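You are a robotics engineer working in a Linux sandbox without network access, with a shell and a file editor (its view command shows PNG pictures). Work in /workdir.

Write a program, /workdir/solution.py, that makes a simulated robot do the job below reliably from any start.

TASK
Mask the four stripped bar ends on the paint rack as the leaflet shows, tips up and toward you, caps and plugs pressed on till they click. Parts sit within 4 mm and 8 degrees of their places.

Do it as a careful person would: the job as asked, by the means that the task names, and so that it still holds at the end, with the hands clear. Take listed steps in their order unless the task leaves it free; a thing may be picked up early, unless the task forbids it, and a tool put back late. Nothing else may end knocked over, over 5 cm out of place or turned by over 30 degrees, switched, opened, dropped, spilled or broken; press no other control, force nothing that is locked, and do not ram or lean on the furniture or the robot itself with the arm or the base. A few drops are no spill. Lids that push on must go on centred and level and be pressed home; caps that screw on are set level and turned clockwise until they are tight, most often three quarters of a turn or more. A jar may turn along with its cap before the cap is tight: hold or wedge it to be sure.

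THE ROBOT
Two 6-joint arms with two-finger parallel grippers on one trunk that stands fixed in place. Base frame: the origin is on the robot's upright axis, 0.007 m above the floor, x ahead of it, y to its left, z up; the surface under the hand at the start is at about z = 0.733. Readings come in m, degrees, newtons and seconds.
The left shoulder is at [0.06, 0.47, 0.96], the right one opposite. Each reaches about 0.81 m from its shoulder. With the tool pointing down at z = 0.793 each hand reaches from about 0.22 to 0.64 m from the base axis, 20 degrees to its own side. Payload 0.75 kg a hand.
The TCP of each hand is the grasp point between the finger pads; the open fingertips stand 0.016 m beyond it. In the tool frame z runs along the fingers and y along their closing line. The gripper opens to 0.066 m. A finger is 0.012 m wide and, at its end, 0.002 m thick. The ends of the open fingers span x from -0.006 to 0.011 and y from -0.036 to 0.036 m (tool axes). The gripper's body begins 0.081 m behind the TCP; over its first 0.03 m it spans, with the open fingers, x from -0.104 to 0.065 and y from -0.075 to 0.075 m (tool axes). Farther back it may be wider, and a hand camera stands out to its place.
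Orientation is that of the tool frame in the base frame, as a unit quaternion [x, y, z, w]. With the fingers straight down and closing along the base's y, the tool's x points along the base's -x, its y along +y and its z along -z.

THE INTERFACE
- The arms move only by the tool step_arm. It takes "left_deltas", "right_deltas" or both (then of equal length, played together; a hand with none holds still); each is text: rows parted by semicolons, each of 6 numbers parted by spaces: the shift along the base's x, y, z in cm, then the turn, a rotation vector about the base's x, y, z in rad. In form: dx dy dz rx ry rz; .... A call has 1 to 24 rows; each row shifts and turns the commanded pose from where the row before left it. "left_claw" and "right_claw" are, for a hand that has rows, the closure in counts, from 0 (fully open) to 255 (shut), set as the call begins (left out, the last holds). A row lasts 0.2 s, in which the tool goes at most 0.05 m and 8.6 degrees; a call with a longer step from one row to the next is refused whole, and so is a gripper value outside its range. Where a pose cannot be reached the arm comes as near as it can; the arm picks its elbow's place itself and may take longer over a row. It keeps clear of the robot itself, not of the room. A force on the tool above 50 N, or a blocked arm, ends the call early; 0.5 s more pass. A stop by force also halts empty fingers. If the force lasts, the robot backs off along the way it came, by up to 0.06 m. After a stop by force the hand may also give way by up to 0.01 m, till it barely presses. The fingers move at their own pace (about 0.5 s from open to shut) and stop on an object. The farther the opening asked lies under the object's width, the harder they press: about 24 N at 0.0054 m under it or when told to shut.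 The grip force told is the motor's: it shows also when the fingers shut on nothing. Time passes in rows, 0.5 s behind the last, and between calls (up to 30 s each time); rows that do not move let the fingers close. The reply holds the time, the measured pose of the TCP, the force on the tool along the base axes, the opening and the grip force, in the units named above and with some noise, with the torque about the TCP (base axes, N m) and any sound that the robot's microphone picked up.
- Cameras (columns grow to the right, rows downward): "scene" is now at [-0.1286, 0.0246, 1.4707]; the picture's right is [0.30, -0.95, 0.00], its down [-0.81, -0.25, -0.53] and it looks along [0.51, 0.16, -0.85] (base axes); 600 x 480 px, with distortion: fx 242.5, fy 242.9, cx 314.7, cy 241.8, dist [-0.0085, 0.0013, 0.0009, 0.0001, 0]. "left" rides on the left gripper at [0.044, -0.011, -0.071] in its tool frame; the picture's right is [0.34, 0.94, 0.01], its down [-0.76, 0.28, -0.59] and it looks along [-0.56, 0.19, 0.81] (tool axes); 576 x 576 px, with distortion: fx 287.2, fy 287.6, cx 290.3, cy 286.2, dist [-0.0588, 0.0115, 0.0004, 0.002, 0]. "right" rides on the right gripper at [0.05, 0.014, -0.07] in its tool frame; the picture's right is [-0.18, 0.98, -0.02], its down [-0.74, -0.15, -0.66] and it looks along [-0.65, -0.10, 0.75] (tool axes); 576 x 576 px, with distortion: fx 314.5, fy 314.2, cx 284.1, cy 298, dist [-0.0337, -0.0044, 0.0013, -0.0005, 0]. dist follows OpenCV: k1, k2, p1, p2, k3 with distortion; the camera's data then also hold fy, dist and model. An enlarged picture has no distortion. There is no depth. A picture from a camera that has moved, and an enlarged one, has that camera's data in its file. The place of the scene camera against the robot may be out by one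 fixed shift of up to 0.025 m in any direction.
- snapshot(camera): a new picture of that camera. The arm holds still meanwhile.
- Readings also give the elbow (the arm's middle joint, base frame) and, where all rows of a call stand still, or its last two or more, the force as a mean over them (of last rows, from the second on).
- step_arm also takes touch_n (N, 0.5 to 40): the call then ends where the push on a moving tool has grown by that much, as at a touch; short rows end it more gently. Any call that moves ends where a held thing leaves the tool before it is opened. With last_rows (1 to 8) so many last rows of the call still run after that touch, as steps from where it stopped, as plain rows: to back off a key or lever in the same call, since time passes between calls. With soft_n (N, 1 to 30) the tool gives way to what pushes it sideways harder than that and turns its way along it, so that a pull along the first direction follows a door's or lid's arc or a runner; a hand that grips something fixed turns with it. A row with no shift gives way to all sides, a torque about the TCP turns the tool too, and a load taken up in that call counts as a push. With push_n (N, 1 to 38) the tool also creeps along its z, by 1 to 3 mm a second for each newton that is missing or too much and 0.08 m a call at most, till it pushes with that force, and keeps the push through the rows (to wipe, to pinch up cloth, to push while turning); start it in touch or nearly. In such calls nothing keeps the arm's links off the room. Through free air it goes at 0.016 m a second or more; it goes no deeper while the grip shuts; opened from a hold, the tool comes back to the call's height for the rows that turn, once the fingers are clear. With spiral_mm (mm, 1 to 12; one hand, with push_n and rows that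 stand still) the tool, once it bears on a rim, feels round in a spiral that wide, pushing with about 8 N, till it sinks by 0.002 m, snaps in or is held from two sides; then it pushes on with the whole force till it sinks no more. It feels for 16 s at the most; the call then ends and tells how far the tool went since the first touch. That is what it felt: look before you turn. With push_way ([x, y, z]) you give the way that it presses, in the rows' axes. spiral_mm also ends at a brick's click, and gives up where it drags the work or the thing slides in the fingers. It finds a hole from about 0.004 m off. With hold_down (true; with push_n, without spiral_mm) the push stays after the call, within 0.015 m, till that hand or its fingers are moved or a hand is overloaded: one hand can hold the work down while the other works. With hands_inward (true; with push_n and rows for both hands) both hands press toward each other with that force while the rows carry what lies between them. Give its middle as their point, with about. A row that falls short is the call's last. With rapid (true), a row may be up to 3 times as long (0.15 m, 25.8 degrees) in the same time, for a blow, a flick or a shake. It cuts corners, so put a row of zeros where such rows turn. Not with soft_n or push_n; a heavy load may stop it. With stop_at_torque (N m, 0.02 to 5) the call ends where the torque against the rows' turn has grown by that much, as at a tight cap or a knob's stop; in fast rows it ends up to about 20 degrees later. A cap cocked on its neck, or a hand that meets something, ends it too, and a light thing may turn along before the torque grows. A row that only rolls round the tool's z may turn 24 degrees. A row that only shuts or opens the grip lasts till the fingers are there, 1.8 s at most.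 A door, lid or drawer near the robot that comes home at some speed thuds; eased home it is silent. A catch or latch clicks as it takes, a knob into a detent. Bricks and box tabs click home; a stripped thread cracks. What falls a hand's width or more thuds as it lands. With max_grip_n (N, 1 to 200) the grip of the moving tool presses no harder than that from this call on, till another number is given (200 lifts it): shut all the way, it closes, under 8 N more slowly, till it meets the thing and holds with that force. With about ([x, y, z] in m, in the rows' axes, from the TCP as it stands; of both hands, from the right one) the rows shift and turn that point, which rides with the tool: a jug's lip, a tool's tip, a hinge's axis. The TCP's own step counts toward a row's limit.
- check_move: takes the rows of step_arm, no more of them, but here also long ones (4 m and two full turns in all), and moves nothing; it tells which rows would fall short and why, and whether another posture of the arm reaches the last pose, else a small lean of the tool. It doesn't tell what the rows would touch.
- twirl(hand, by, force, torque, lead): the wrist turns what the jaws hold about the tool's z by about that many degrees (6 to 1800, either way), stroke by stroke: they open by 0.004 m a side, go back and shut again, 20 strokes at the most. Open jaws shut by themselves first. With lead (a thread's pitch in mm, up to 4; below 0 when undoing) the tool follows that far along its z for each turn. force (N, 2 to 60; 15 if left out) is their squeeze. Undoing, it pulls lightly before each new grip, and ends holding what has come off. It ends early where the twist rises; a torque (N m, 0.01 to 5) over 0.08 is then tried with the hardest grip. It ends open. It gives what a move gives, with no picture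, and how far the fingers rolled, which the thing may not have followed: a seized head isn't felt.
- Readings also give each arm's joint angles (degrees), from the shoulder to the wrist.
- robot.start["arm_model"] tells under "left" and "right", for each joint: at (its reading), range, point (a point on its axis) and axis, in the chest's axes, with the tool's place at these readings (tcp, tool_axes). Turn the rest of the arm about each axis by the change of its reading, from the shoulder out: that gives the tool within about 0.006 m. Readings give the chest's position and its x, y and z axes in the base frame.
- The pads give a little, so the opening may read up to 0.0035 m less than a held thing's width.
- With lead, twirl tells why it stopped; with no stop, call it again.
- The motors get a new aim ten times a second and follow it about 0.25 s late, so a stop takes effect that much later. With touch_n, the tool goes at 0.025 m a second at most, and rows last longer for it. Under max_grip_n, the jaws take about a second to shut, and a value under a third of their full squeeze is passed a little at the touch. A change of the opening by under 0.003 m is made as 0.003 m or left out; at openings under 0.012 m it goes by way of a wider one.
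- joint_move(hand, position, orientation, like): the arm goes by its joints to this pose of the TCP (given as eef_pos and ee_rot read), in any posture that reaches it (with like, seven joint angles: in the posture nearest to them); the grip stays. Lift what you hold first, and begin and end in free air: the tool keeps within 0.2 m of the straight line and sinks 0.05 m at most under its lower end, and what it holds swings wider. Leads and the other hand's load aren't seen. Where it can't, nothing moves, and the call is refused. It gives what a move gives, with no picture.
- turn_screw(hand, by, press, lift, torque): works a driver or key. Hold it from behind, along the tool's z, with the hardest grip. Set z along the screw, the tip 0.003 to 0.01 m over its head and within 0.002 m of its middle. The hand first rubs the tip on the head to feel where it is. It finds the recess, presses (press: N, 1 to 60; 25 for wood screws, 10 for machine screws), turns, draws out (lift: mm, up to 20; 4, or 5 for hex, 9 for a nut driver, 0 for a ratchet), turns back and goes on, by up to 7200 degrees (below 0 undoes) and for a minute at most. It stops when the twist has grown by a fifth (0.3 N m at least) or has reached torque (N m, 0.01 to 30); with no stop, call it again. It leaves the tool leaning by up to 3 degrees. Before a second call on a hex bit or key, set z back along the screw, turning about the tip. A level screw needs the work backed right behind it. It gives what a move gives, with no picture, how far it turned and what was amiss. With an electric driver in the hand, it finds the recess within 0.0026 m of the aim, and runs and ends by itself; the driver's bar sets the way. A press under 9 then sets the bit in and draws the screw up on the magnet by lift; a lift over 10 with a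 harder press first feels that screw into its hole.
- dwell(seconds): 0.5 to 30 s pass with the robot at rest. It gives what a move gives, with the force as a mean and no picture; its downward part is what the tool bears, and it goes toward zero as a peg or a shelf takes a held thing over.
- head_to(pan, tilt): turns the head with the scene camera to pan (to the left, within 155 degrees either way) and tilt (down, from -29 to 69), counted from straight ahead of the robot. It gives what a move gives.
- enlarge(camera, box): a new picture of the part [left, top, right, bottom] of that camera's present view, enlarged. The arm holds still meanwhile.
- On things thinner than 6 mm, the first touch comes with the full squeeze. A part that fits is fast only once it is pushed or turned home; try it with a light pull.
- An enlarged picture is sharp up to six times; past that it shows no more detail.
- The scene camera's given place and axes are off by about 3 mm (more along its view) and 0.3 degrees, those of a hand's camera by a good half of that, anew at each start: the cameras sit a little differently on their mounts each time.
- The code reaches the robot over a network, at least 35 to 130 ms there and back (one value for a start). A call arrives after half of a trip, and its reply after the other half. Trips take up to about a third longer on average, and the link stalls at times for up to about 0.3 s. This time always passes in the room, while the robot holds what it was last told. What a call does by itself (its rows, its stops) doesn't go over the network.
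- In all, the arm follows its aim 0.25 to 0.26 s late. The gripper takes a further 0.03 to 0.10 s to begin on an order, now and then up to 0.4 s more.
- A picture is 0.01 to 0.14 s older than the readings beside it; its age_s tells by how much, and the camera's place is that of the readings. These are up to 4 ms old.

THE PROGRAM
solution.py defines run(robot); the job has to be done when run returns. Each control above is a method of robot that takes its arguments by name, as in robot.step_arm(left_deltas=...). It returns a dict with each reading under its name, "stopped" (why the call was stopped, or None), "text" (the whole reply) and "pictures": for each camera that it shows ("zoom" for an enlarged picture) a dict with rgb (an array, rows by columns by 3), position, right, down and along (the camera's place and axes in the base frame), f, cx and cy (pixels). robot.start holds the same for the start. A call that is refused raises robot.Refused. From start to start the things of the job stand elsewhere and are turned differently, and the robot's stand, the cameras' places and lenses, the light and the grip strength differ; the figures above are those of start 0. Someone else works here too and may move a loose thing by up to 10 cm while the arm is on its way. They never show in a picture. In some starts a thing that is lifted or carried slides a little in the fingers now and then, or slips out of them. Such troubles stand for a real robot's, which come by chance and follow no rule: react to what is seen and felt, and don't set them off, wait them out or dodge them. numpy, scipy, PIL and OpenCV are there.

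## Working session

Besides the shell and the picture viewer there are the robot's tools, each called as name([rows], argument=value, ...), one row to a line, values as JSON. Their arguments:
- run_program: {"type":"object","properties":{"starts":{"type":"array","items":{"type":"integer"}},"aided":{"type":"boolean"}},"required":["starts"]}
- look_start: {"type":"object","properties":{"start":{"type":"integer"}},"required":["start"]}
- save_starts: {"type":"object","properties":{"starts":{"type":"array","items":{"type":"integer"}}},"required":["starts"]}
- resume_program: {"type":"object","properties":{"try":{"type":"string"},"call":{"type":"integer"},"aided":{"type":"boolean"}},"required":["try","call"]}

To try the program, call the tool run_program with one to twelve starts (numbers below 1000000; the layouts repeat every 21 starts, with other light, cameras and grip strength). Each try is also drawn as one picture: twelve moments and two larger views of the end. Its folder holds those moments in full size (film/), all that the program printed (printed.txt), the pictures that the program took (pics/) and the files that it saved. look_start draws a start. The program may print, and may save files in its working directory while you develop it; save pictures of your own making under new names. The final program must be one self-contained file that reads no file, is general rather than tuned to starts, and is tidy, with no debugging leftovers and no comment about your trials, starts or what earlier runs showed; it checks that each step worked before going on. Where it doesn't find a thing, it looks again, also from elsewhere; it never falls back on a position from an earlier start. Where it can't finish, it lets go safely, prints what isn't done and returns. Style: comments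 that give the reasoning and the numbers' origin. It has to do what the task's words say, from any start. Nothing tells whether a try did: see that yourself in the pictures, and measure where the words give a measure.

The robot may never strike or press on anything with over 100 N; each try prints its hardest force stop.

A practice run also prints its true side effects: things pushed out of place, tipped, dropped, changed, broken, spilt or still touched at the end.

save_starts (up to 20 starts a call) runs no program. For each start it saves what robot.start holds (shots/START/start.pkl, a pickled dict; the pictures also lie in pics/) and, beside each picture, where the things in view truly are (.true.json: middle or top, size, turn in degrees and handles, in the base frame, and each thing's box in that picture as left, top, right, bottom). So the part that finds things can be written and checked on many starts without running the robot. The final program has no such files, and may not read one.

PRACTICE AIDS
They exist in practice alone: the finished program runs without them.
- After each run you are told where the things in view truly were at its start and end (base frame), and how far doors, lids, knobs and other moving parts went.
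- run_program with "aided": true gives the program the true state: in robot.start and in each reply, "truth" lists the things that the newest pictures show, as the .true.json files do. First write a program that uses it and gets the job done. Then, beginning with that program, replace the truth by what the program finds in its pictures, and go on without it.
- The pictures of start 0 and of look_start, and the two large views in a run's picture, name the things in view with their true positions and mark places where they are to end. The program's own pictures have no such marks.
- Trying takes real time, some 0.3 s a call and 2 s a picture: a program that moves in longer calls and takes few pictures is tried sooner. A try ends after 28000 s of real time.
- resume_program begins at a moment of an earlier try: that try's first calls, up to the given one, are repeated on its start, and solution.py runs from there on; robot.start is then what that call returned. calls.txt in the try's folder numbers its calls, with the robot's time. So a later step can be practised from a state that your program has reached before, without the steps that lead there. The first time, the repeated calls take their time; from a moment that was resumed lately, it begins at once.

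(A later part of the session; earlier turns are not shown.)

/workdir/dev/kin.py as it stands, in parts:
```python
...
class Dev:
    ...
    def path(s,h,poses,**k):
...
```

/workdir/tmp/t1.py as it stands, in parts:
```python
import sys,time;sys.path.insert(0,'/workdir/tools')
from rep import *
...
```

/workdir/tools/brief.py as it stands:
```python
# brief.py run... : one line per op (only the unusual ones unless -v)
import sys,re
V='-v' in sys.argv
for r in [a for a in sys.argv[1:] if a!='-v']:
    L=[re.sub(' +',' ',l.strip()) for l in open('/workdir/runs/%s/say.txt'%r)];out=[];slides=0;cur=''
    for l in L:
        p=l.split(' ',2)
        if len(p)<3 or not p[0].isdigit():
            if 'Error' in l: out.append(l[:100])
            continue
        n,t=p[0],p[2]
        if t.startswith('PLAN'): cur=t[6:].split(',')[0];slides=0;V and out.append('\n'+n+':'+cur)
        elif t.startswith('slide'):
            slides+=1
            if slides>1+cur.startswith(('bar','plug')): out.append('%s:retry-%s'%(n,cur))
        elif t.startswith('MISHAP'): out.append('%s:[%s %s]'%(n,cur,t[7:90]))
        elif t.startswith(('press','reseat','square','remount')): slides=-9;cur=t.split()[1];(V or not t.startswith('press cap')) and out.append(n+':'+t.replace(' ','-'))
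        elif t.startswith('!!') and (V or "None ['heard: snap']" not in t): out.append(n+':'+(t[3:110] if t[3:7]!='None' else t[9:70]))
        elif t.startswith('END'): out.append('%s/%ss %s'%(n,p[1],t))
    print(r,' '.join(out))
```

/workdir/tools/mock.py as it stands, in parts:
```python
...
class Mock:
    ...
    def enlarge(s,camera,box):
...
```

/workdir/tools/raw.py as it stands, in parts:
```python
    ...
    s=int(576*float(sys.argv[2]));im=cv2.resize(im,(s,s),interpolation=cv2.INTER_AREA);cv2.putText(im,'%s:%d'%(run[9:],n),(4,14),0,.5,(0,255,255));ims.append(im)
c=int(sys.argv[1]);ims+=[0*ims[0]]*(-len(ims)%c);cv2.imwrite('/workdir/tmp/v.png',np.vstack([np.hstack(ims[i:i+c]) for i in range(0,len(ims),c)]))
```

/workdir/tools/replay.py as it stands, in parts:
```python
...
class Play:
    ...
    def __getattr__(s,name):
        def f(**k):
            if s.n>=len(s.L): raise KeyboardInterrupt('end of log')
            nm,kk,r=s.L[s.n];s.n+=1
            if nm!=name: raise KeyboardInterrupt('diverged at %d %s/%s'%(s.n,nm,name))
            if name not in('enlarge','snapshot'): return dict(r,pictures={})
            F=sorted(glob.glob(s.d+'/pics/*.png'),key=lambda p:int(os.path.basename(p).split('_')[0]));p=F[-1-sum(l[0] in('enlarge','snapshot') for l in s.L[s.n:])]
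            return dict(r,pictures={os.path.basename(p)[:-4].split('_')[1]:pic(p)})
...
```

run_program(starts=[429,430,431,432,433,434,435,436,437,438,439,440])

```text
start 429: the program ran to its end; ended at 1331 s after 854 calls; force stops 0; side effects: none; picture: runs/041_start429/film.png
truly, at the start (base frame, m): wooden spindle middle [0.422, 0.294, 0.776], turned 132.0 degrees; masking collar middle [0.702, 0.25, 0.745], turned -99.0 degrees; stripped bar end middle [0.56, 0.276, 0.761], turned 157.0 degrees; wooden spindle middle [0.43, 0.131, 0.776], turned 147.0 degrees; masking collar middle [0.518, 0.077, 0.745], turned -67.0 degrees; stripped bar end middle [0.49, -0.151, 0.761], turned 171.0 degrees; wooden spindle middle [0.504, -0.096, 0.776], turned 162.0 degrees; masking collar middle [0.453, 0.042, 0.745], turned 162.0 degrees; stripped bar end middle [0.328, 0.184, 0.761], turned -90.0 degrees; wooden spindle middle [0.365, -0.01, 0.776], turned -173.0 degrees; masking collar middle [0.277, -0.008, 0.745], turned -15.0 degrees; stripped bar end middle [0.512, -0.215, 0.761], turned 169.0 degrees; masking cap middle [0.422, -0.036, 0.748], turned 180.0 degrees; masking plug middle [0.616, 0.15, 0.758], turned 72.0 degrees; masking cap middle [0.633, 0.045, 0.748], turned 21.0 degrees; masking plug middle [0.575, 0.17, 0.758], turned -72.0 degrees
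truly, at the end (base frame, m): wooden spindle middle [0.579, 0.04, 0.794], turned -39.0 degrees; masking collar middle [0.579, 0.04, 0.792], turned -122.0 degrees; stripped bar end middle [0.547, 0.107, 0.816], turned 169.0 degrees; wooden spindle middle [0.589, 0.099, 0.793], turned -168.0 degrees; masking collar middle [0.589, 0.099, 0.792], turned -82.0 degrees; stripped bar end middle [0.517, -0.073, 0.816], turned 170.0 degrees; wooden spindle middle [0.57, -0.021, 0.793], turned 122.0 degrees; masking collar middle [0.569, -0.021, 0.792], turned 131.0 degrees; stripped bar end middle [0.537, 0.047, 0.816], turned 170.0 degrees; wooden spindle middle [0.56, -0.081, 0.794], turned 170.0 degrees; masking collar middle [0.559, -0.08, 0.792], turned -73.0 degrees; stripped bar end middle [0.527, -0.014, 0.816], turned 171.0 degrees; masking cap middle [0.559, -0.08, 0.828], turned -142.0 degrees; masking plug middle [0.464, 0.061, 0.831], turned 105.0 degrees; masking cap middle [0.588, 0.099, 0.828], turned 57.0 degrees; masking plug middle [0.474, 0.119, 0.831], turned -74.0 degrees
Setback: the fingers missed the collar
Setback: a pose is out of the left arm's reach
Setback: a pose is out of the left arm's reach
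Setback: a mounted bar doesn't show where it was
All four bar ends are masked.

start 430: the program ran to its end; ended at 1407 s after 901 calls; force stops 2, the hardest at 50 N; side effects: none; picture: runs/041_start430/film.png
truly, at the start (base frame, m): wooden spindle middle [0.412, 0.151, 0.782], turned -177.0 degrees; masking collar middle [0.443, 0.037, 0.751], turned 112.0 degrees; stripped bar end middle [0.532, 0.147, 0.767], turned 9.0 degrees; wooden spindle middle [0.401, 0.249, 0.782], turned 162.0 degrees; masking collar middle [0.529, 0.076, 0.751], turned 114.0 degrees; stripped bar end middle [0.351, -0.048, 0.767], turned 75.0 degrees; wooden spindle middle [0.453, -0.325, 0.782], turned -164.0 degrees; masking collar middle [0.404, -0.042, 0.751], turned 0.0 degrees; stripped bar end middle [0.555, -0.198, 0.767], turned 178.0 degrees; wooden spindle middle [0.402, -0.183, 0.782], turned -59.0 degrees; masking collar middle [0.565, -0.064, 0.751], turned 80.0 degrees; stripped bar end middle [0.557, -0.291, 0.767], turned 173.0 degrees; masking cap middle [0.487, -0.046, 0.755], turned 33.0 degrees; masking plug middle [0.638, 0.23, 0.765], turned 173.0 degrees; masking cap middle [0.505, 0.266, 0.755], turned 40.0 degrees; masking plug middle [0.594, 0.223, 0.765], turned 77.0 degrees
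truly, at the end (base frame, m): stripped bar end middle [0.571, 0.002, 0.821], turned -179.0 degrees; stripped bar end middle [0.57, 0.062, 0.821], turned -179.0 degrees; wooden spindle middle [0.615, -0.057, 0.799], turned -67.0 degrees; stripped bar end middle [0.573, -0.058, 0.821], turned -179.0 degrees; wooden spindle middle [0.616, -0.116, 0.799], turned -27.0 degrees; stripped bar end middle [0.574, -0.117, 0.821], turned -178.0 degrees; masking cap middle [0.616, -0.116, 0.833], turned 15.0 degrees; masking plug middle [0.501, -0.06, 0.836], turned -161.0 degrees; masking cap middle [0.611, 0.063, 0.833], turned -15.0 degrees; masking plug middle [0.502, -0.119, 0.836], turned 163.0 degrees; masking cap middle [0.614, -0.057, 0.833], turned 158.0 degrees; masking plug middle [0.498, 0.061, 0.836], turned -38.0 degrees; masking cap middle [0.613, 0.003, 0.833], turned 129.0 degrees; masking plug middle [0.499, 0.001, 0.836], turned -90.0 degrees; jig spigot middle [0.331, 0.398, 0.779], turned -89.0 degrees; small drill bush middle [0.33, 0.451, 0.77], turned -89.0 degrees
All four bar ends are masked.

start 431: the program ran to its end; ended at 1331 s after 874 calls; force stops 0; side effects: dj washer tipped; dj washer was pushed out of place; picture: runs/041_start431/film.png
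truly, at the start (base frame, m): wooden spindle middle [0.385, 0.057, 0.783], turned -126.0 degrees; masking collar middle [0.474, -0.265, 0.753], turned -121.0 degrees; stripped bar end middle [0.366, -0.192, 0.769], turned 105.0 degrees; wooden spindle middle [0.321, 0.078, 0.783], turned -34.0 degrees; masking collar middle [0.443, -0.131, 0.753], turned -145.0 degrees; stripped bar end middle [0.522, 0.092, 0.769], turned -176.0 degrees; wooden spindle middle [0.56, -0.167, 0.783], turned -77.0 degrees; masking collar middle [0.43, -0.008, 0.753], turned 125.0 degrees; stripped bar end middle [0.587, -0.259, 0.769], turned 175.0 degrees; wooden spindle middle [0.515, -0.086, 0.783], turned -155.0 degrees; masking collar middle [0.491, 0.005, 0.753], turned 18.0 degrees; stripped bar end middle [0.601, -0.328, 0.769], turned -178.0 degrees; masking cap middle [0.375, 0.161, 0.756], turned 8.0 degrees; masking plug middle [0.474, 0.146, 0.766], turned -164.0 degrees; masking cap middle [0.303, 0.229, 0.756], turned 167.0 degrees; masking plug middle [0.515, 0.159, 0.766], turned -54.0 degrees
truly, at the end (base frame, m): wooden spindle middle [0.605, -0.042, 0.8], turned -170.0 degrees; masking collar middle [0.595, 0.015, 0.798], turned -111.0 degrees; stripped bar end middle [0.564, -0.05, 0.821], turned -169.0 degrees; wooden spindle middle [0.595, 0.015, 0.8], turned 25.0 degrees; masking collar middle [0.605, -0.042, 0.798], turned -8.0 degrees; stripped bar end middle [0.554, 0.008, 0.821], turned -171.0 degrees; wooden spindle middle [0.624, -0.157, 0.8], turned -81.0 degrees; masking collar middle [0.614, -0.099, 0.798], turned 142.0 degrees; stripped bar end middle [0.574, -0.106, 0.821], turned -170.0 degrees; wooden spindle middle [0.614, -0.1, 0.8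], turned 177.0 degrees; masking collar middle [0.624, -0.156, 0.799], turned -15.0 degrees; stripped bar end middle [0.584, -0.163, 0.821], turned -171.0 degrees; masking cap middle [0.604, -0.042, 0.833], turned -15.0 degrees; masking plug middle [0.514, -0.175, 0.836], turned -31.0 degrees; masking cap middle [0.594, 0.014, 0.833], turned 137.0 degrees; masking plug middle [0.485, -0.004, 0.834], turned 171.0 degrees
Setback: the fingers missed the collar
All four bar ends are masked.

start 432: the program ran to its end; ended at 1147 s after 745 calls; force stops 0; side effects: none; picture: runs/041_start432/film.png
truly, at the start (base frame, m): wooden spindle middle [0.378, -0.105, 0.777], turned -45.0 degrees; masking collar middle [0.429, 0.146, 0.744], turned 171.0 degrees; stripped bar end middle [0.56, 0.159, 0.762], turned 168.0 degrees; wooden spindle middle [0.51, -0.134, 0.777], turned 168.0 degrees; masking collar middle [0.442, -0.014, 0.744], turned 80.0 degrees; stripped bar end middle [0.558, 0.084, 0.762], turned -179.0 degrees; wooden spindle middle [0.465, -0.159, 0.777], turned -57.0 degrees; masking collar middle [0.362, 0.094, 0.744], turned 122.0 degrees; stripped bar end middle [0.523, -0.262, 0.762], turned 163.0 degrees; wooden spindle middle [0.325, -0.327, 0.777], turned 155.0 degrees; masking collar middle [0.414, 0.052, 0.744], turned -25.0 degrees; stripped bar end middle [0.306, -0.033, 0.762], turned -102.0 degrees; masking cap middle [0.445, 0.198, 0.748], turned -111.0 degrees; masking plug middle [0.546, -0.368, 0.759], turned 28.0 degrees; masking cap middle [0.534, -0.012, 0.748], turned 138.0 degrees; masking plug middle [0.501, -0.349, 0.759], turned 148.0 degrees
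truly, at the end (base frame, m): wooden spindle middle [0.598, -0.013, 0.797], turned -85.0 degrees; masking collar middle [0.598, -0.013, 0.795], turned 150.0 degrees; stripped bar end middle [0.553, -0.004, 0.821], turned 169.0 degrees; wooden spindle middle [0.576, -0.142, 0.797], turned 161.0 degrees; masking collar middle [0.565, -0.206, 0.795], turned 46.0 degrees; stripped bar end middle [0.541, -0.069, 0.821], turned 171.0 degrees; wooden spindle middle [0.587, -0.077, 0.797], turned -89.0 degrees; masking collar middle [0.587, -0.077, 0.795], turned 76.0 degrees; stripped bar end middle [0.53, -0.134, 0.821], turned 170.0 degrees; wooden spindle middle [0.565, -0.206, 0.797], turned -144.0 degrees; masking collar middle [0.576, -0.142, 0.795], turned -42.0 degrees; stripped bar end middle [0.519, -0.199, 0.821], turned 171.0 degrees; masking cap middle [0.598, -0.013, 0.834], turned -111.0 degrees; masking plug middle [0.441, -0.186, 0.837], turned 146.0 degrees; masking cap middle [0.587, -0.077, 0.834], turned 140.0 degrees; masking plug middle [0.464, -0.056, 0.837], turned -77.0 degrees
All four bar ends are masked.

start 433: the program ran to its end; ended at 1232 s after 808 calls; force stops 0; side effects: none; picture: runs/041_start433/film.png
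truly, at the start (base frame, m): wooden spindle middle [0.46, 0.052, 0.777], turned 9.0 degrees; masking collar middle [0.521, -0.183, 0.745], turned 163.0 degrees; stripped bar end middle [0.551, 0.182, 0.762], turned -166.0 degrees; wooden spindle middle [0.585, 0.262, 0.777], turned -110.0 degrees; masking collar middle [0.482, -0.063, 0.745], turned 8.0 degrees; stripped bar end middle [0.562, 0.099, 0.762], turned 175.0 degrees; wooden spindle middle [0.412, -0.261, 0.777], turned -128.0 degrees; masking collar middle [0.425, -0.36, 0.745], turned -158.0 degrees; stripped bar end middle [0.58, -0.226, 0.762], turned -177.0 degrees; wooden spindle middle [0.358, -0.308, 0.777], turned -143.0 degrees; masking collar middle [0.531, -0.025, 0.745], turned 149.0 degrees; stripped bar end middle [0.326, -0.126, 0.762], turned -95.0 degrees; masking cap middle [0.444, 0.243, 0.749], turned 56.0 degrees; masking plug middle [0.654, -0.287, 0.759], turned 109.0 degrees; masking cap middle [0.355, 0.086, 0.749], turned -125.0 degrees; masking plug middle [0.608, -0.292, 0.759], turned -98.0 degrees
truly, at the end (base frame, m): wooden spindle middle [0.617, -0.152, 0.795], turned -14.0 degrees; stripped bar end middle [0.571, -0.028, 0.818], turned -179.0 degrees; wooden spindle middle [0.614, 0.036, 0.795], turned -170.0 degrees; stripped bar end middle [0.569, 0.035, 0.818], turned -179.0 degrees; stripped bar end middle [0.573, -0.153, 0.818], turned -178.0 degrees; masking collar middle [0.617, -0.152, 0.794], turned 143.0 degrees; stripped bar end middle [0.572, -0.09, 0.818], turned -178.0 degrees; masking cap middle [0.613, 0.036, 0.831], turned 5.0 degrees; masking plug middle [0.498, -0.156, 0.834], turned 95.0 degrees; masking cap middle [0.615, -0.089, 0.831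], turned -169.0 degrees; masking plug middle [0.494, 0.034, 0.834], turned -107.0 degrees; masking cap middle [0.617, -0.152, 0.831], turned 67.0 degrees; masking plug middle [0.495, -0.029, 0.833], turned 30.0 degrees; masking cap middle [0.614, -0.027, 0.831], turned -108.0 degrees; masking plug middle [0.496, -0.092, 0.834], turned -118.0 degrees; middle drill bush middle [0.333, 0.467, 0.762], turned -89.0 degrees
Setback: the cap isn't where it was
Setback: the cap doesn't show on its seat
Setback: the cap doesn't show on its seat
All four bar ends are masked.

start 434: the program ran to its end; ended at 1460 s after 963 calls; force stops 0; side effects: none; picture: runs/041_start434/film.png
truly, at the start (base frame, m): wooden spindle middle [0.289, 0.323, 0.772], turned -142.0 degrees; masking collar middle [0.417, -0.128, 0.741], turned 62.0 degrees; stripped bar end middle [0.506, 0.365, 0.757], turned -169.0 degrees; wooden spindle middle [0.376, 0.201, 0.772], turned -48.0 degrees; masking collar middle [0.479, 0.113, 0.741], turned -99.0 degrees; stripped bar end middle [0.528, 0.287, 0.757], turned 175.0 degrees; wooden spindle middle [0.376, 0.323, 0.772], turned -159.0 degrees; masking collar middle [0.433, 0.192, 0.741], turned -146.0 degrees; stripped bar end middle [0.334, 0.05, 0.757], turned -81.0 degrees; wooden spindle middle [0.42, -0.244, 0.772], turned -25.0 degrees; masking collar middle [0.534, -0.017, 0.741], turned -25.0 degrees; stripped bar end middle [0.623, -0.146, 0.757], turned -176.0 degrees; masking cap middle [0.476, 0.216, 0.745], turned -153.0 degrees; masking plug middle [0.66, -0.083, 0.755], turned 31.0 degrees; masking cap middle [0.474, 0.065, 0.745], turned -101.0 degrees; masking plug middle [0.615, -0.088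, 0.755], turned -104.0 degrees
truly, at the end (base frame, m): wooden spindle middle [0.612, 0.075, 0.79], turned 38.0 degrees; masking collar middle [0.625, 0.016, 0.789], turned 58.0 degrees; stripped bar end middle [0.545, 0.186, 0.813], turned -168.0 degrees; wooden spindle middle [0.588, 0.195, 0.79], turned -52.0 degrees; masking collar middle [0.6, 0.135, 0.789], turned -77.0 degrees; stripped bar end middle [0.557, 0.127, 0.812], turned -168.0 degrees; wooden spindle middle [0.6, 0.135, 0.79], turned 143.0 degrees; masking collar middle [0.587, 0.195, 0.789], turned -130.0 degrees; stripped bar end middle [0.57, 0.066, 0.813], turned -167.0 degrees; masking collar middle [0.613, 0.075, 0.789], turned -3.0 degrees; stripped bar end middle [0.582, 0.007, 0.813], turned -168.0 degrees; masking cap middle [0.587, 0.195, 0.825], turned -134.0 degrees; masking plug middle [0.473, 0.17, 0.828], turned -88.0 degrees; masking cap middle [0.612, 0.075, 0.825], turned -62.0 degrees; masking plug middle [0.498, 0.049, 0.828], turned -116.0 degrees; masking cap middle [0.624, 0.016, 0.825], turned 162.0 degrees
All four bar ends are masked.

start 435: the program ran to its end; ended at 1114 s after 740 calls; force stops 0; side effects: none; picture: runs/041_start435/film.png
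truly, at the start (base frame, m): wooden spindle middle [0.342, 0.248, 0.773], turned 53.0 degrees; masking collar middle [0.408, 0.066, 0.743], turned -173.0 degrees; stripped bar end middle [0.489, 0.233, 0.759], turned 171.0 degrees; wooden spindle middle [0.389, 0.159, 0.773], turned -169.0 degrees; masking collar middle [0.274, 0.294, 0.743], turned -83.0 degrees; stripped bar end middle [0.492, 0.16, 0.759], turned -155.0 degrees; wooden spindle middle [0.467, -0.011, 0.773], turned 79.0 degrees; masking collar middle [0.303, -0.283, 0.743], turned -169.0 degrees; stripped bar end middle [0.557, -0.184, 0.759], turned -168.0 degrees; wooden spindle middle [0.627, -0.328, 0.773], turned 18.0 degrees; masking collar middle [0.459, -0.082, 0.743], turned 68.0 degrees; stripped bar end middle [0.567, -0.242, 0.759], turned -168.0 degrees; masking cap middle [0.371, 0.117, 0.747], turned 30.0 degrees; masking plug middle [0.325, -0.047, 0.757], turned 166.0 degrees; masking cap middle [0.309, 0.12, 0.747], turned 69.0 degrees; masking plug middle [0.335, -0.088, 0.757], turned 110.0 degrees
truly, at the end (base frame, m): wooden spindle middle [0.565, 0.031, 0.79], turned 3.0 degrees; masking collar middle [0.58, -0.083, 0.789], turned 151.0 degrees; stripped bar end middle [0.518, 0.083, 0.811], turned -172.0 degrees; wooden spindle middle [0.559, 0.089, 0.79], turned -127.0 degrees; masking collar middle [0.559, 0.089, 0.789], turned 3.0 degrees; stripped bar end middle [0.525, 0.027, 0.811], turned -174.0 degrees; wooden spindle middle [0.572, -0.026, 0.79], turned 81.0 degrees; stripped bar end middle [0.532, -0.031, 0.811], turned -172.0 degrees; masking collar middle [0.566, 0.032, 0.789], turned 89.0 degrees; stripped bar end middle [0.538, -0.088, 0.811],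 turned -173.0 degrees; masking cap middle [0.558, 0.089, 0.823], turned 6.0 degrees; masking plug middle [0.449, 0.073, 0.826], turned 69.0 degrees; masking cap middle [0.571, -0.026, 0.823], turned 46.0 degrees; masking plug middle [0.455, 0.02, 0.825], turned -109.0 degrees; masking cap middle [0.579, -0.083, 0.823], turned 15.0 degrees; masking plug middle [0.462, -0.04, 0.826], turned -56.0 degrees
All four bar ends are masked.

start 436: the program ran to its end; ended at 1390 s after 872 calls; force stops 0; side effects: none; picture: runs/041_start436/film.png
truly, at the start (base frame, m): wooden spindle middle [0.399, 0.188, 0.78], turned -155.0 degrees; masking collar middle [0.334, 0.406, 0.75], turned -172.0 degrees; stripped bar end middle [0.469, 0.35, 0.766], turned -171.0 degrees; wooden spindle middle [0.463, 0.13, 0.78], turned -29.0 degrees; masking collar middle [0.369, 0.311, 0.75], turned 154.0 degrees; stripped bar end middle [0.508, 0.289, 0.766], turned -168.0 degrees; wooden spindle middle [0.386, -0.215, 0.78], turned -112.0 degrees; masking collar middle [0.378, 0.104, 0.75], turned 57.0 degrees; stripped bar end middle [0.3, 0.033, 0.766], turned -85.0 degrees; wooden spindle middle [0.593, -0.197, 0.78], turned 131.0 degrees; masking collar middle [0.415, -0.128, 0.75], turned -14.0 degrees; stripped bar end middle [0.557, -0.144, 0.766], turned 169.0 degrees; masking cap middle [0.264, 0.303, 0.753], turned 144.0 degrees; masking plug middle [0.586, -0.047, 0.763], turned -178.0 degrees; masking cap middle [0.242, 0.352, 0.753], turned 141.0 degrees; masking plug middle [0.542, -0.044, 0.763], turned -154.0 degrees
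truly, at the end (base frame, m): wooden spindle middle [0.552, 0.209, 0.798], turned -143.0 degrees; masking collar middle [0.552, 0.209, 0.796], turned 118.0 degrees; stripped bar end middle [0.509, 0.203, 0.819], turned -173.0 degrees; wooden spindle middle [0.558, 0.149, 0.798], turned -16.0 degrees; masking collar middle [0.565, 0.09, 0.796], turned 94.0 degrees; stripped bar end middle [0.516, 0.145, 0.82], turned -173.0 degrees; masking collar middle [0.558, 0.149, 0.796], turned 73.0 degrees; stripped bar end middle [0.523, 0.085, 0.82], turned -173.0 degrees; wooden spindle middle [0.572, 0.031, 0.798], turned -159.0 degrees; stripped bar end middle [0.53, 0.026, 0.82], turned -173.0 degrees; masking cap middle [0.558, 0.149, 0.832], turned -132.0 degrees; masking plug middle [0.437, 0.195, 0.834], turned 93.0 degrees; masking cap middle [0.572, 0.031, 0.832], turned -123.0 degrees; masking plug middle [0.458, 0.018, 0.834], turned 162.0 degrees; masking cap middle [0.565, 0.09, 0.832], turned -130.0 degrees; masking plug middle [0.451, 0.075, 0.834], turned -113.0 degrees
Setback: the left arm was stopped in row 17 (left hand): the held thing left the tool; the commanded pose is now the measured one
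Setback: the fingers missed the collar
Setback: the left arm was stopped in row 6 (left hand): the held thing left the tool; the commanded pose is now the measured one
All four bar ends are masked.

start 437: the program ran to its end; ended at 1231 s after 781 calls; force stops 0; side effects: dj washer tipped; dj washer was pushed out of place; picture: runs/041_start437/film.png
truly, at the start (base frame, m): wooden spindle middle [0.275, 0.259, 0.778], turned 8.0 degrees; masking collar middle [0.388, 0.069, 0.748], turned 15.0 degrees; stripped bar end middle [0.357, -0.008, 0.764], turned 105.0 degrees; wooden spindle middle [0.44, 0.033, 0.778], turned 178.0 degrees; masking collar middle [0.425, 0.173, 0.748], turned -114.0 degrees; stripped bar end middle [0.465, 0.313, 0.764], turned 18.0 degrees; wooden spindle middle [0.436, -0.124, 0.778], turned -108.0 degrees; masking collar middle [0.478, -0.178, 0.748], turned -95.0 degrees; stripped bar end middle [0.606, -0.087, 0.764], turned -152.0 degrees; wooden spindle middle [0.554, -0.225, 0.778], turned 71.0 degrees; masking collar middle [0.554, -0.054, 0.748], turned -166.0 degrees; stripped bar end middle [0.587, -0.146, 0.764], turned -160.0 degrees; masking cap middle [0.252, 0.355, 0.751], turned 137.0 degrees; masking plug middle [0.568, 0.293, 0.761], turned -165.0 degrees; masking cap middle [0.347, 0.266, 0.751], turned -41.0 degrees; masking plug middle [0.528, 0.273, 0.761], turned -175.0 degrees
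truly, at the end (base frame, m): wooden spindle middle [0.573, 0.171, 0.796], turned 70.0 degrees; masking collar middle [0.586, 0.112, 0.795], turned 72.0 degrees; stripped bar end middle [0.544, 0.103, 0.819], turned -168.0 degrees; wooden spindle middle [0.586, 0.112, 0.796], turned -170.0 degrees; masking collar middle [0.573, 0.171, 0.795], turned -130.0 degrees; stripped bar end middle [0.531, 0.161, 0.819], turned -168.0 degrees; stripped bar end middle [0.57, -0.016, 0.819], turned -167.0 degrees; wooden spindle middle [0.612, -0.006, 0.796], turned 68.0 degrees; masking collar middle [0.599, 0.053, 0.795], turned -172.0 degrees; stripped bar end middle [0.557, 0.044, 0.819], turned -168.0 degrees; masking cap middle [0.572, 0.171, 0.831], turned -105.0 degrees; masking plug middle [0.486, 0.029, 0.834], turned 67.0 degrees; masking cap middle [0.585, 0.112, 0.831], turned -100.0 degrees; masking plug middle [0.472, 0.087, 0.834], turned 55.0 degrees; masking cap middle [0.598, 0.053, 0.831], turned -75.0 degrees; masking plug middle [0.499, -0.032, 0.834], turned -103.0 degrees
Setback: the cap isn't where it was
All four bar ends are masked.

start 438: the program ran to its end; ended at 1277 s after 834 calls; force stops 0; side effects: none; picture: runs/041_start438/film.png
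truly, at the start (base frame, m): wooden spindle middle [0.381, 0.113, 0.786], turned 167.0 degrees; masking collar middle [0.515, 0.112, 0.753], turned 177.0 degrees; stripped bar end middle [0.495, 0.318, 0.77], turned -154.0 degrees; wooden spindle middle [0.389, 0.171, 0.786], turned -164.0 degrees; masking collar middle [0.397, -0.029, 0.753], turned -156.0 degrees; stripped bar end middle [0.519, 0.21, 0.77], turned 175.0 degrees; wooden spindle middle [0.417, 0.064, 0.786], turned -96.0 degrees; masking collar middle [0.475, 0.16, 0.753], turned 19.0 degrees; stripped bar end middle [0.528, -0.129, 0.77], turned -177.0 degrees; wooden spindle middle [0.534, -0.077, 0.786], turned -82.0 degrees; masking collar middle [0.685, -0.25, 0.753], turned -71.0 degrees; stripped bar end middle [0.537, -0.205, 0.77], turned 177.0 degrees; masking cap middle [0.322, 0.26, 0.757], turned 142.0 degrees; masking plug middle [0.309, 0.152, 0.768], turned -148.0 degrees; masking cap middle [0.503, -0.005, 0.757], turned -102.0 degrees; masking plug middle [0.311, 0.104, 0.768], turned 130.0 degrees
truly, at the end (base frame, m): wooden spindle middle [0.574, 0.023, 0.804], turned 93.0 degrees; masking collar middle [0.567, 0.086, 0.803], turned 157.0 degrees; stripped bar end middle [0.515, 0.145, 0.828], turned -175.0 degrees; wooden spindle middle [0.56, 0.149, 0.804], turned -152.0 degrees; masking collar middle [0.574, 0.022, 0.803], turned -112.0 degrees; stripped bar end middle [0.522, 0.082, 0.828], turned -175.0 degrees; wooden spindle middle [0.567, 0.086, 0.804], turned -85.0 degrees; masking collar middle [0.561, 0.149, 0.803], turned 13.0 degrees; stripped bar end middle [0.537, -0.046, 0.828], turned -173.0 degrees; wooden spindle middle [0.582, -0.041, 0.804],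 turned -68.0 degrees; masking collar middle [0.582, -0.041, 0.803], turned -80.0 degrees; stripped bar end middle [0.53, 0.018, 0.828], turned -175.0 degrees; masking cap middle [0.56, 0.149, 0.841], turned 88.0 degrees; masking plug middle [0.453, 0.01, 0.844], turned 94.0 degrees; masking cap middle [0.567, 0.086, 0.841], turned -80.0 degrees; masking plug middle [0.446, 0.075, 0.844], turned 15.0 degrees
Setback: the fingers missed the cap
All four bar ends are masked.

start 439: the program ran to its end; ended at 1240 s after 825 calls; force stops 0; side effects: none; picture: runs/041_start439/film.png
truly, at the start (base frame, m): wooden spindle middle [0.269, 0.189, 0.774], turned 2.0 degrees; masking collar middle [0.298, 0.3, 0.743], turned -157.0 degrees; stripped bar end middle [0.471, 0.369, 0.759], turned -167.0 degrees; wooden spindle middle [0.348, 0.31, 0.774], turned -75.0 degrees; masking collar middle [0.251, 0.371, 0.743], turned 81.0 degrees; stripped bar end middle [0.477, 0.28, 0.759], turned 172.0 degrees; wooden spindle middle [0.379, -0.167, 0.774], turned -180.0 degrees; masking collar middle [0.465, 0.142, 0.743], turned -47.0 degrees; stripped bar end middle [0.546, -0.038, 0.759], turned -165.0 degrees; wooden spindle middle [0.478, 0.07, 0.774], turned 83.0 degrees; masking collar middle [0.448, 0.222, 0.743], turned -27.0 degrees; stripped bar end middle [0.546, -0.125, 0.759], turned -166.0 degrees; masking cap middle [0.315, 0.233, 0.746], turned 130.0 degrees; masking plug middle [0.286, 0.112, 0.757], turned 84.0 degrees; masking cap middle [0.411, 0.147, 0.746], turned 55.0 degrees; masking plug middle [0.286, 0.066, 0.757], turned 71.0 degrees
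truly, at the end (base frame, m): wooden spindle middle [0.537, 0.163, 0.793], turned 24.0 degrees; masking collar middle [0.526, 0.225, 0.791], turned -148.0 degrees; stripped bar end middle [0.493, 0.156, 0.816], turned -171.0 degrees; wooden spindle middle [0.526, 0.225, 0.793], turned -73.0 degrees; masking collar middle [0.558, 0.041, 0.791], turned -60.0 degrees; stripped bar end middle [0.483, 0.218, 0.816], turned -170.0 degrees; masking collar middle [0.547, 0.102, 0.791], turned -80.0 degrees; stripped bar end middle [0.515, 0.034, 0.816], turned -171.0 degrees; wooden spindle middle [0.547, 0.102, 0.793], turned 77.0 degrees; masking collar middle [0.537, 0.163, 0.791], turned -21.0 degrees; stripped bar end middle [0.504, 0.097, 0.816], turned -172.0 degrees; masking cap middle [0.536, 0.163, 0.828], turned 93.0 degrees; masking plug middle [0.409, 0.205, 0.831], turned -37.0 degrees; masking cap middle [0.525, 0.225, 0.828], turned 67.0 degrees; masking plug middle [0.419, 0.144, 0.831], turned -50.0 degrees; masking cap middle [0.547, 0.102, 0.828], turned -172.0 degrees
All four bar ends are masked.

start 440: the program ran to its end; ended at 1310 s after 830 calls; force stops 0; side effects: none; picture: runs/041_start440/film.png
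truly, at the start (base frame, m): wooden spindle middle [0.346, 0.127, 0.778], turned 83.0 degrees; masking collar middle [0.426, -0.087, 0.744], turned -20.0 degrees; stripped bar end middle [0.543, 0.102, 0.762], turned -160.0 degrees; wooden spindle middle [0.412, 0.222, 0.778], turned 25.0 degrees; masking collar middle [0.468, -0.055, 0.744], turned -64.0 degrees; stripped bar end middle [0.323, -0.025, 0.762], turned -88.0 degrees; wooden spindle middle [0.338, -0.194, 0.778], turned -33.0 degrees; masking collar middle [0.398, 0.084, 0.744], turned 107.0 degrees; stripped bar end middle [0.527, -0.25, 0.762], turned 161.0 degrees; wooden spindle middle [0.297, -0.341, 0.778], turned 167.0 degrees; masking collar middle [0.369, -0.329, 0.744], turned -153.0 degrees; stripped bar end middle [0.546, -0.338, 0.762], turned -173.0 degrees; masking cap middle [0.341, 0.222, 0.748], turned 127.0 degrees; masking plug middle [0.613, 0.198, 0.759], turned -28.0 degrees; masking cap middle [0.542, -0.03, 0.748], turned 129.0 degrees; masking plug middle [0.564, 0.197, 0.759], turned -125.0 degrees
truly, at the end (base frame, m): wooden spindle middle [0.597, -0.11, 0.798], turned 49.0 degrees; masking collar middle [0.599, 0.024, 0.796], turned 46.0 degrees; stripped bar end middle [0.551, 0.024, 0.823], turned 178.0 degrees; wooden spindle middle [0.598, 0.024, 0.798], turned -13.0 degrees; stripped bar end middle [0.55, -0.042, 0.823], turned 180.0 degrees; wooden spindle middle [0.596, -0.177, 0.798], turned 14.0 degrees; masking collar middle [0.597, -0.109, 0.796], turned 96.0 degrees; stripped bar end middle [0.549, -0.11, 0.823], turned 180.0 degrees; wooden spindle middle [0.598, -0.043, 0.798], turned 8.0 degrees; masking collar middle [0.597, -0.043, 0.796],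 turned -106.0 degrees; stripped bar end middle [0.548, -0.177, 0.823], turned 180.0 degrees; masking cap middle [0.597, 0.024, 0.836], turned 80.0 degrees; masking plug middle [0.469, -0.109, 0.84], turned 73.0 degrees; masking cap middle [0.596, -0.11, 0.836], turned 129.0 degrees; masking plug middle [0.468, -0.177, 0.839], turned -49.0 degrees; masking cap middle [0.597, -0.043, 0.836], turned 72.0 degrees
All four bar ends are masked.
```

```bash
cd /workdir && python tools/brief.py $(cd runs; ls -d 041_*) | cut -c1-900; grep -il "washer" runs/*/printed.txt runs/*/*.txt 2>/dev/null | head; grep -l washer shots/*/pics/*.true.json | head -30
```

```text
041_start429 221:[collar2 the fingers missed the collar] 248:press-collar3 408:retry-bar1 410:[bar1 a pose is out of the left arm's reach] 410:TIGHT 1.5 clutter 0 418:reseat-bar1 421:[bar1 a pose is out of the left arm's reach] 429:reseat-bar1 431:[bar1 a mounted bar doesn't show where it was] 438:reseat-bar1 828:square-bar1 854/1331.0s END cpu 93 real 1216
041_start430 186:press-collar0 640:'heard: pop'] 666:stopped in row 3 (left hand): the force on the tool passed its limit at 50 N (the readings are from after t 687:stopped in row 5 (left hand): the force on the tool passed its limit at 50 N (the readings are from after t 689:reseat-plug3 698:'heard: pop'] 843:square-bar3 861:square-bar0 881:square-bar1 901/1406.8s END cpu 70 real 1221
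041_start431 129:"left hand out of reach, approached as far as the arm can: ro 137:"left hand out of reach, approached as far as the arm can: ro 221:[collar2 the fingers missed the collar] 251:press-collar2 268:press-collar2 297:press-collar0 494:retry-cap0 580:retry-cap1 649:TIGHT 25.0 clutter 2 667:'heard: pop'] 705:TIGHT 25.0 clutter 3 719:TIGHT 19.5 clutter 5 726:TIGHT 25.0 clutter 2 815:square-bar2 837:square-bar0 857:square-bar1 874/1330.5s END cpu 74 real 1186
041_start432 110:TIGHT -5.3 clutter 0 164:press-collar1 682:square-bar2 703:square-bar3 725:square-bar1 745/1146.3s END cpu 78 real 1064
041_start433 188:press-collar1 251:press-collar0 291:press-collar3 455:[cap0 the cap isn't where it was] 464:[cap0 the cap doesn't show on its seat] 474:[cap0 the cap doesn't show on its seat] 763:square-bar2 785:square-bar1 808/1231.8s END cpu 73 real 1115
041_start434 69:retry-spindle3 86:retry-spindle3 106:retry-spindle3 234:press-collar2 277:retry-collar0 291:retry-collar0 298:press-collar0 363:press-collar1 809:retry-plug2 810:retry-plug2 812:'heard: pop'] 846:reseat-plug2 915:square-bar2 940:square-bar0 963/1459.2s END cpu 72 real 1269
041_start435 193:press-collar2 677:square-bar3 696:square-bar0 717:square-bar1 740/1114.0s END cpu 60 real 1001
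041_start436 130:TIGHT 18.8 clutter 111 224:stopped in row 17 (left hand): the held thing left the tool; the commanded pose is now the measured one ['s 224:[collar3 the left arm was stopped in row 17 (left hand): the held thing left the tool; the c] 256:press-collar1 281:[collar3 the fingers missed the collar] 386:stopped in row 6 (left hand): the held thing left the tool; the commanded pose is now the measured one ['st 386:[bar3 the left arm was stopped in row 6 (left hand): the held thing left the tool; the co] 705:TIGHT 16.4 clutter 1 740:retry-plug0 741:retry-plug0 804:square-bar3 828:square-bar0 848:square-bar1 872/1389.2s END cpu 93 real 1221
041_start437 180:press-collar1 506:[cap3 the cap isn't where it was] 738:square-bar2 759:square-bar3 781/1230.7s END cpu 66 real 1093
041_start438 237:press-collar0 277:press-collar3 521:stopped in row 2 (right hand): the held thing left the tool; the commanded pose is now the measured one ['s 524:[cap3 the fingers missed the cap] 569:retry-cap0 757:square-bar2 776:square-bar3 797:square-bar0 816:square-bar1 834/1276.5s END cpu 82 real 1111
041_start439 198:press-collar3 212:press-collar3 221:press-collar3 764:square-bar2 788:square-bar3 805:square-bar0 825/1239.9s END cpu 79 real 1099
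041_start440 190:press-collar0 238:press-collar3 605:'heard: pop'] 617:square-bar2 761:square-bar2 784:square-bar0 807:square-bar1 830/1309.5s END cpu 95 real 1140
```

View /workdir/runs/041_start431/film.png

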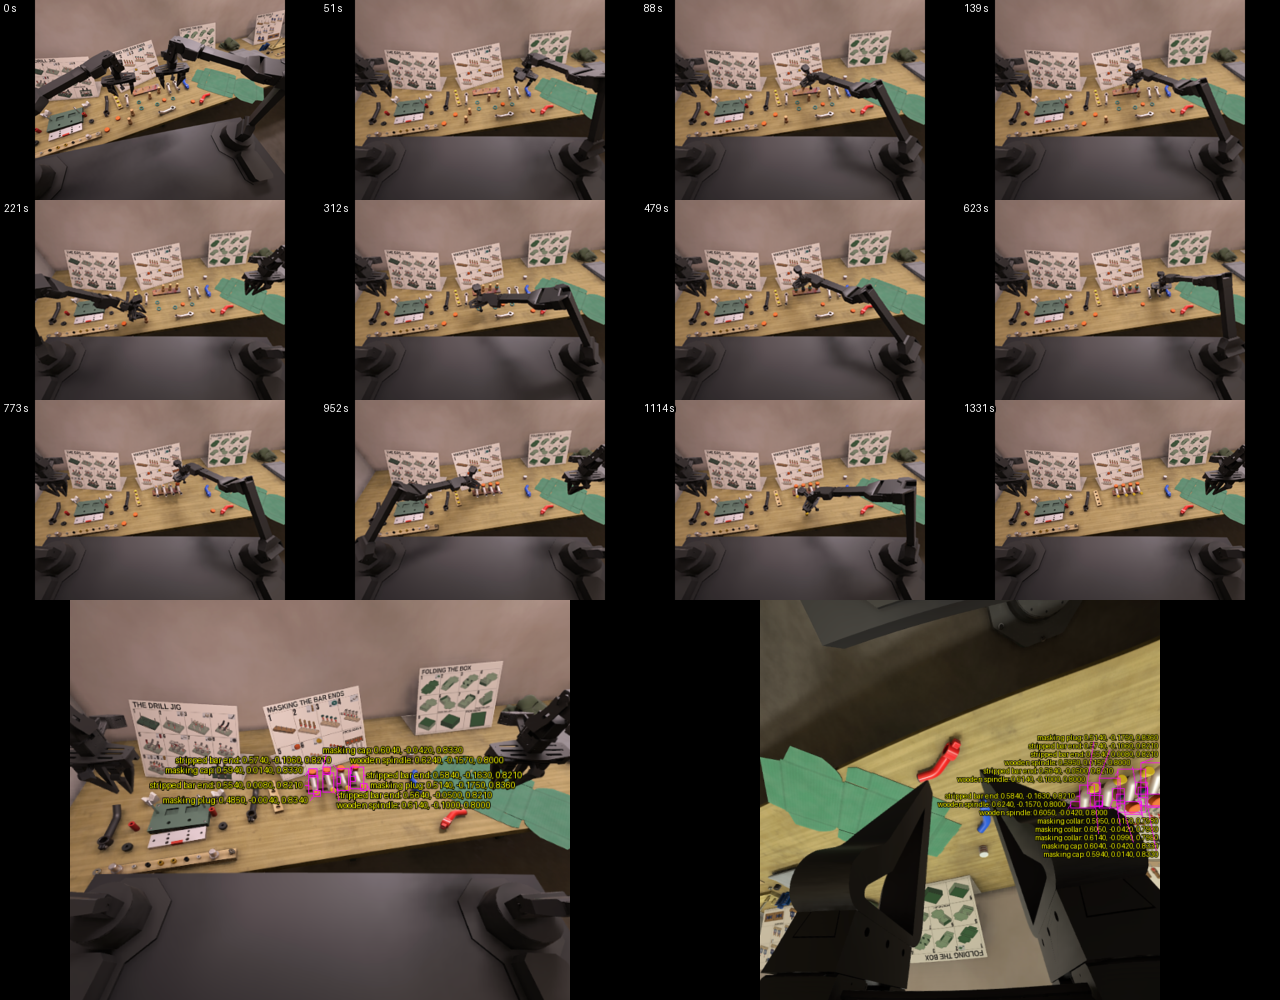

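```bash
cd /workdir; cat > tools/tiles.py <<'E'
# tiles.py run tile(0-5) x0 y0 x1 y1 scale cols : that tile of every overview
import sys,cv2,numpy as np;sys.path.insert(0,'/workdir/tools')
from replay import Play
R=Play(sys.argv[1]);t,x0,y0,x1,y1=map(int,sys.argv[2:7]);s=float(sys.argv[7]);c=int(sys.argv[8])
ns=[i for i,l in enumerate(R.L) if l[0]=='enlarge' and l[1]['camera']=='scene'][t::6];ims=[]
if sys.argv[9:]: ns=[ns[int(i)] for i in sys.argv[9:]]
for n in ns:
    R.n=n;im=(255*(R.enlarge()['pictures']['zoom']['rgb'][y0:y1,x0:x1,::-1]/255.)**.75).astype(np.uint8)
    im=cv2.resize(im,None,fx=s,fy=s,interpolation=cv2.INTER_AREA);cv2.putText(im,'%d'%(n+1),(4,14),0,.5,(0,255,255));ims.append(im)
ims+=[0*ims[0]]*(-len(ims)%c);cv2.imwrite('/workdir/tmp/v.png',np.vstack([np.hstack(ims[i:i+c]) for i in range(0,len(ims),c)]));print(ns)
E
python tools/tiles.py 041_start431 3 0 0 600 480 1 2 0 -1; cp tmp/v.png tmp/v1.png; python tools/tiles.py 041_start437 3 0 0 600 480 1 2 0 -1; python -c "
import cv2,numpy as np;cv2.imwrite('tmp/v.png',np.vstack([cv2.imread('tmp/v1.png'),cv2.imread('tmp/v.png')]))"
```

```text
[7, 871]
[7, 778]
```

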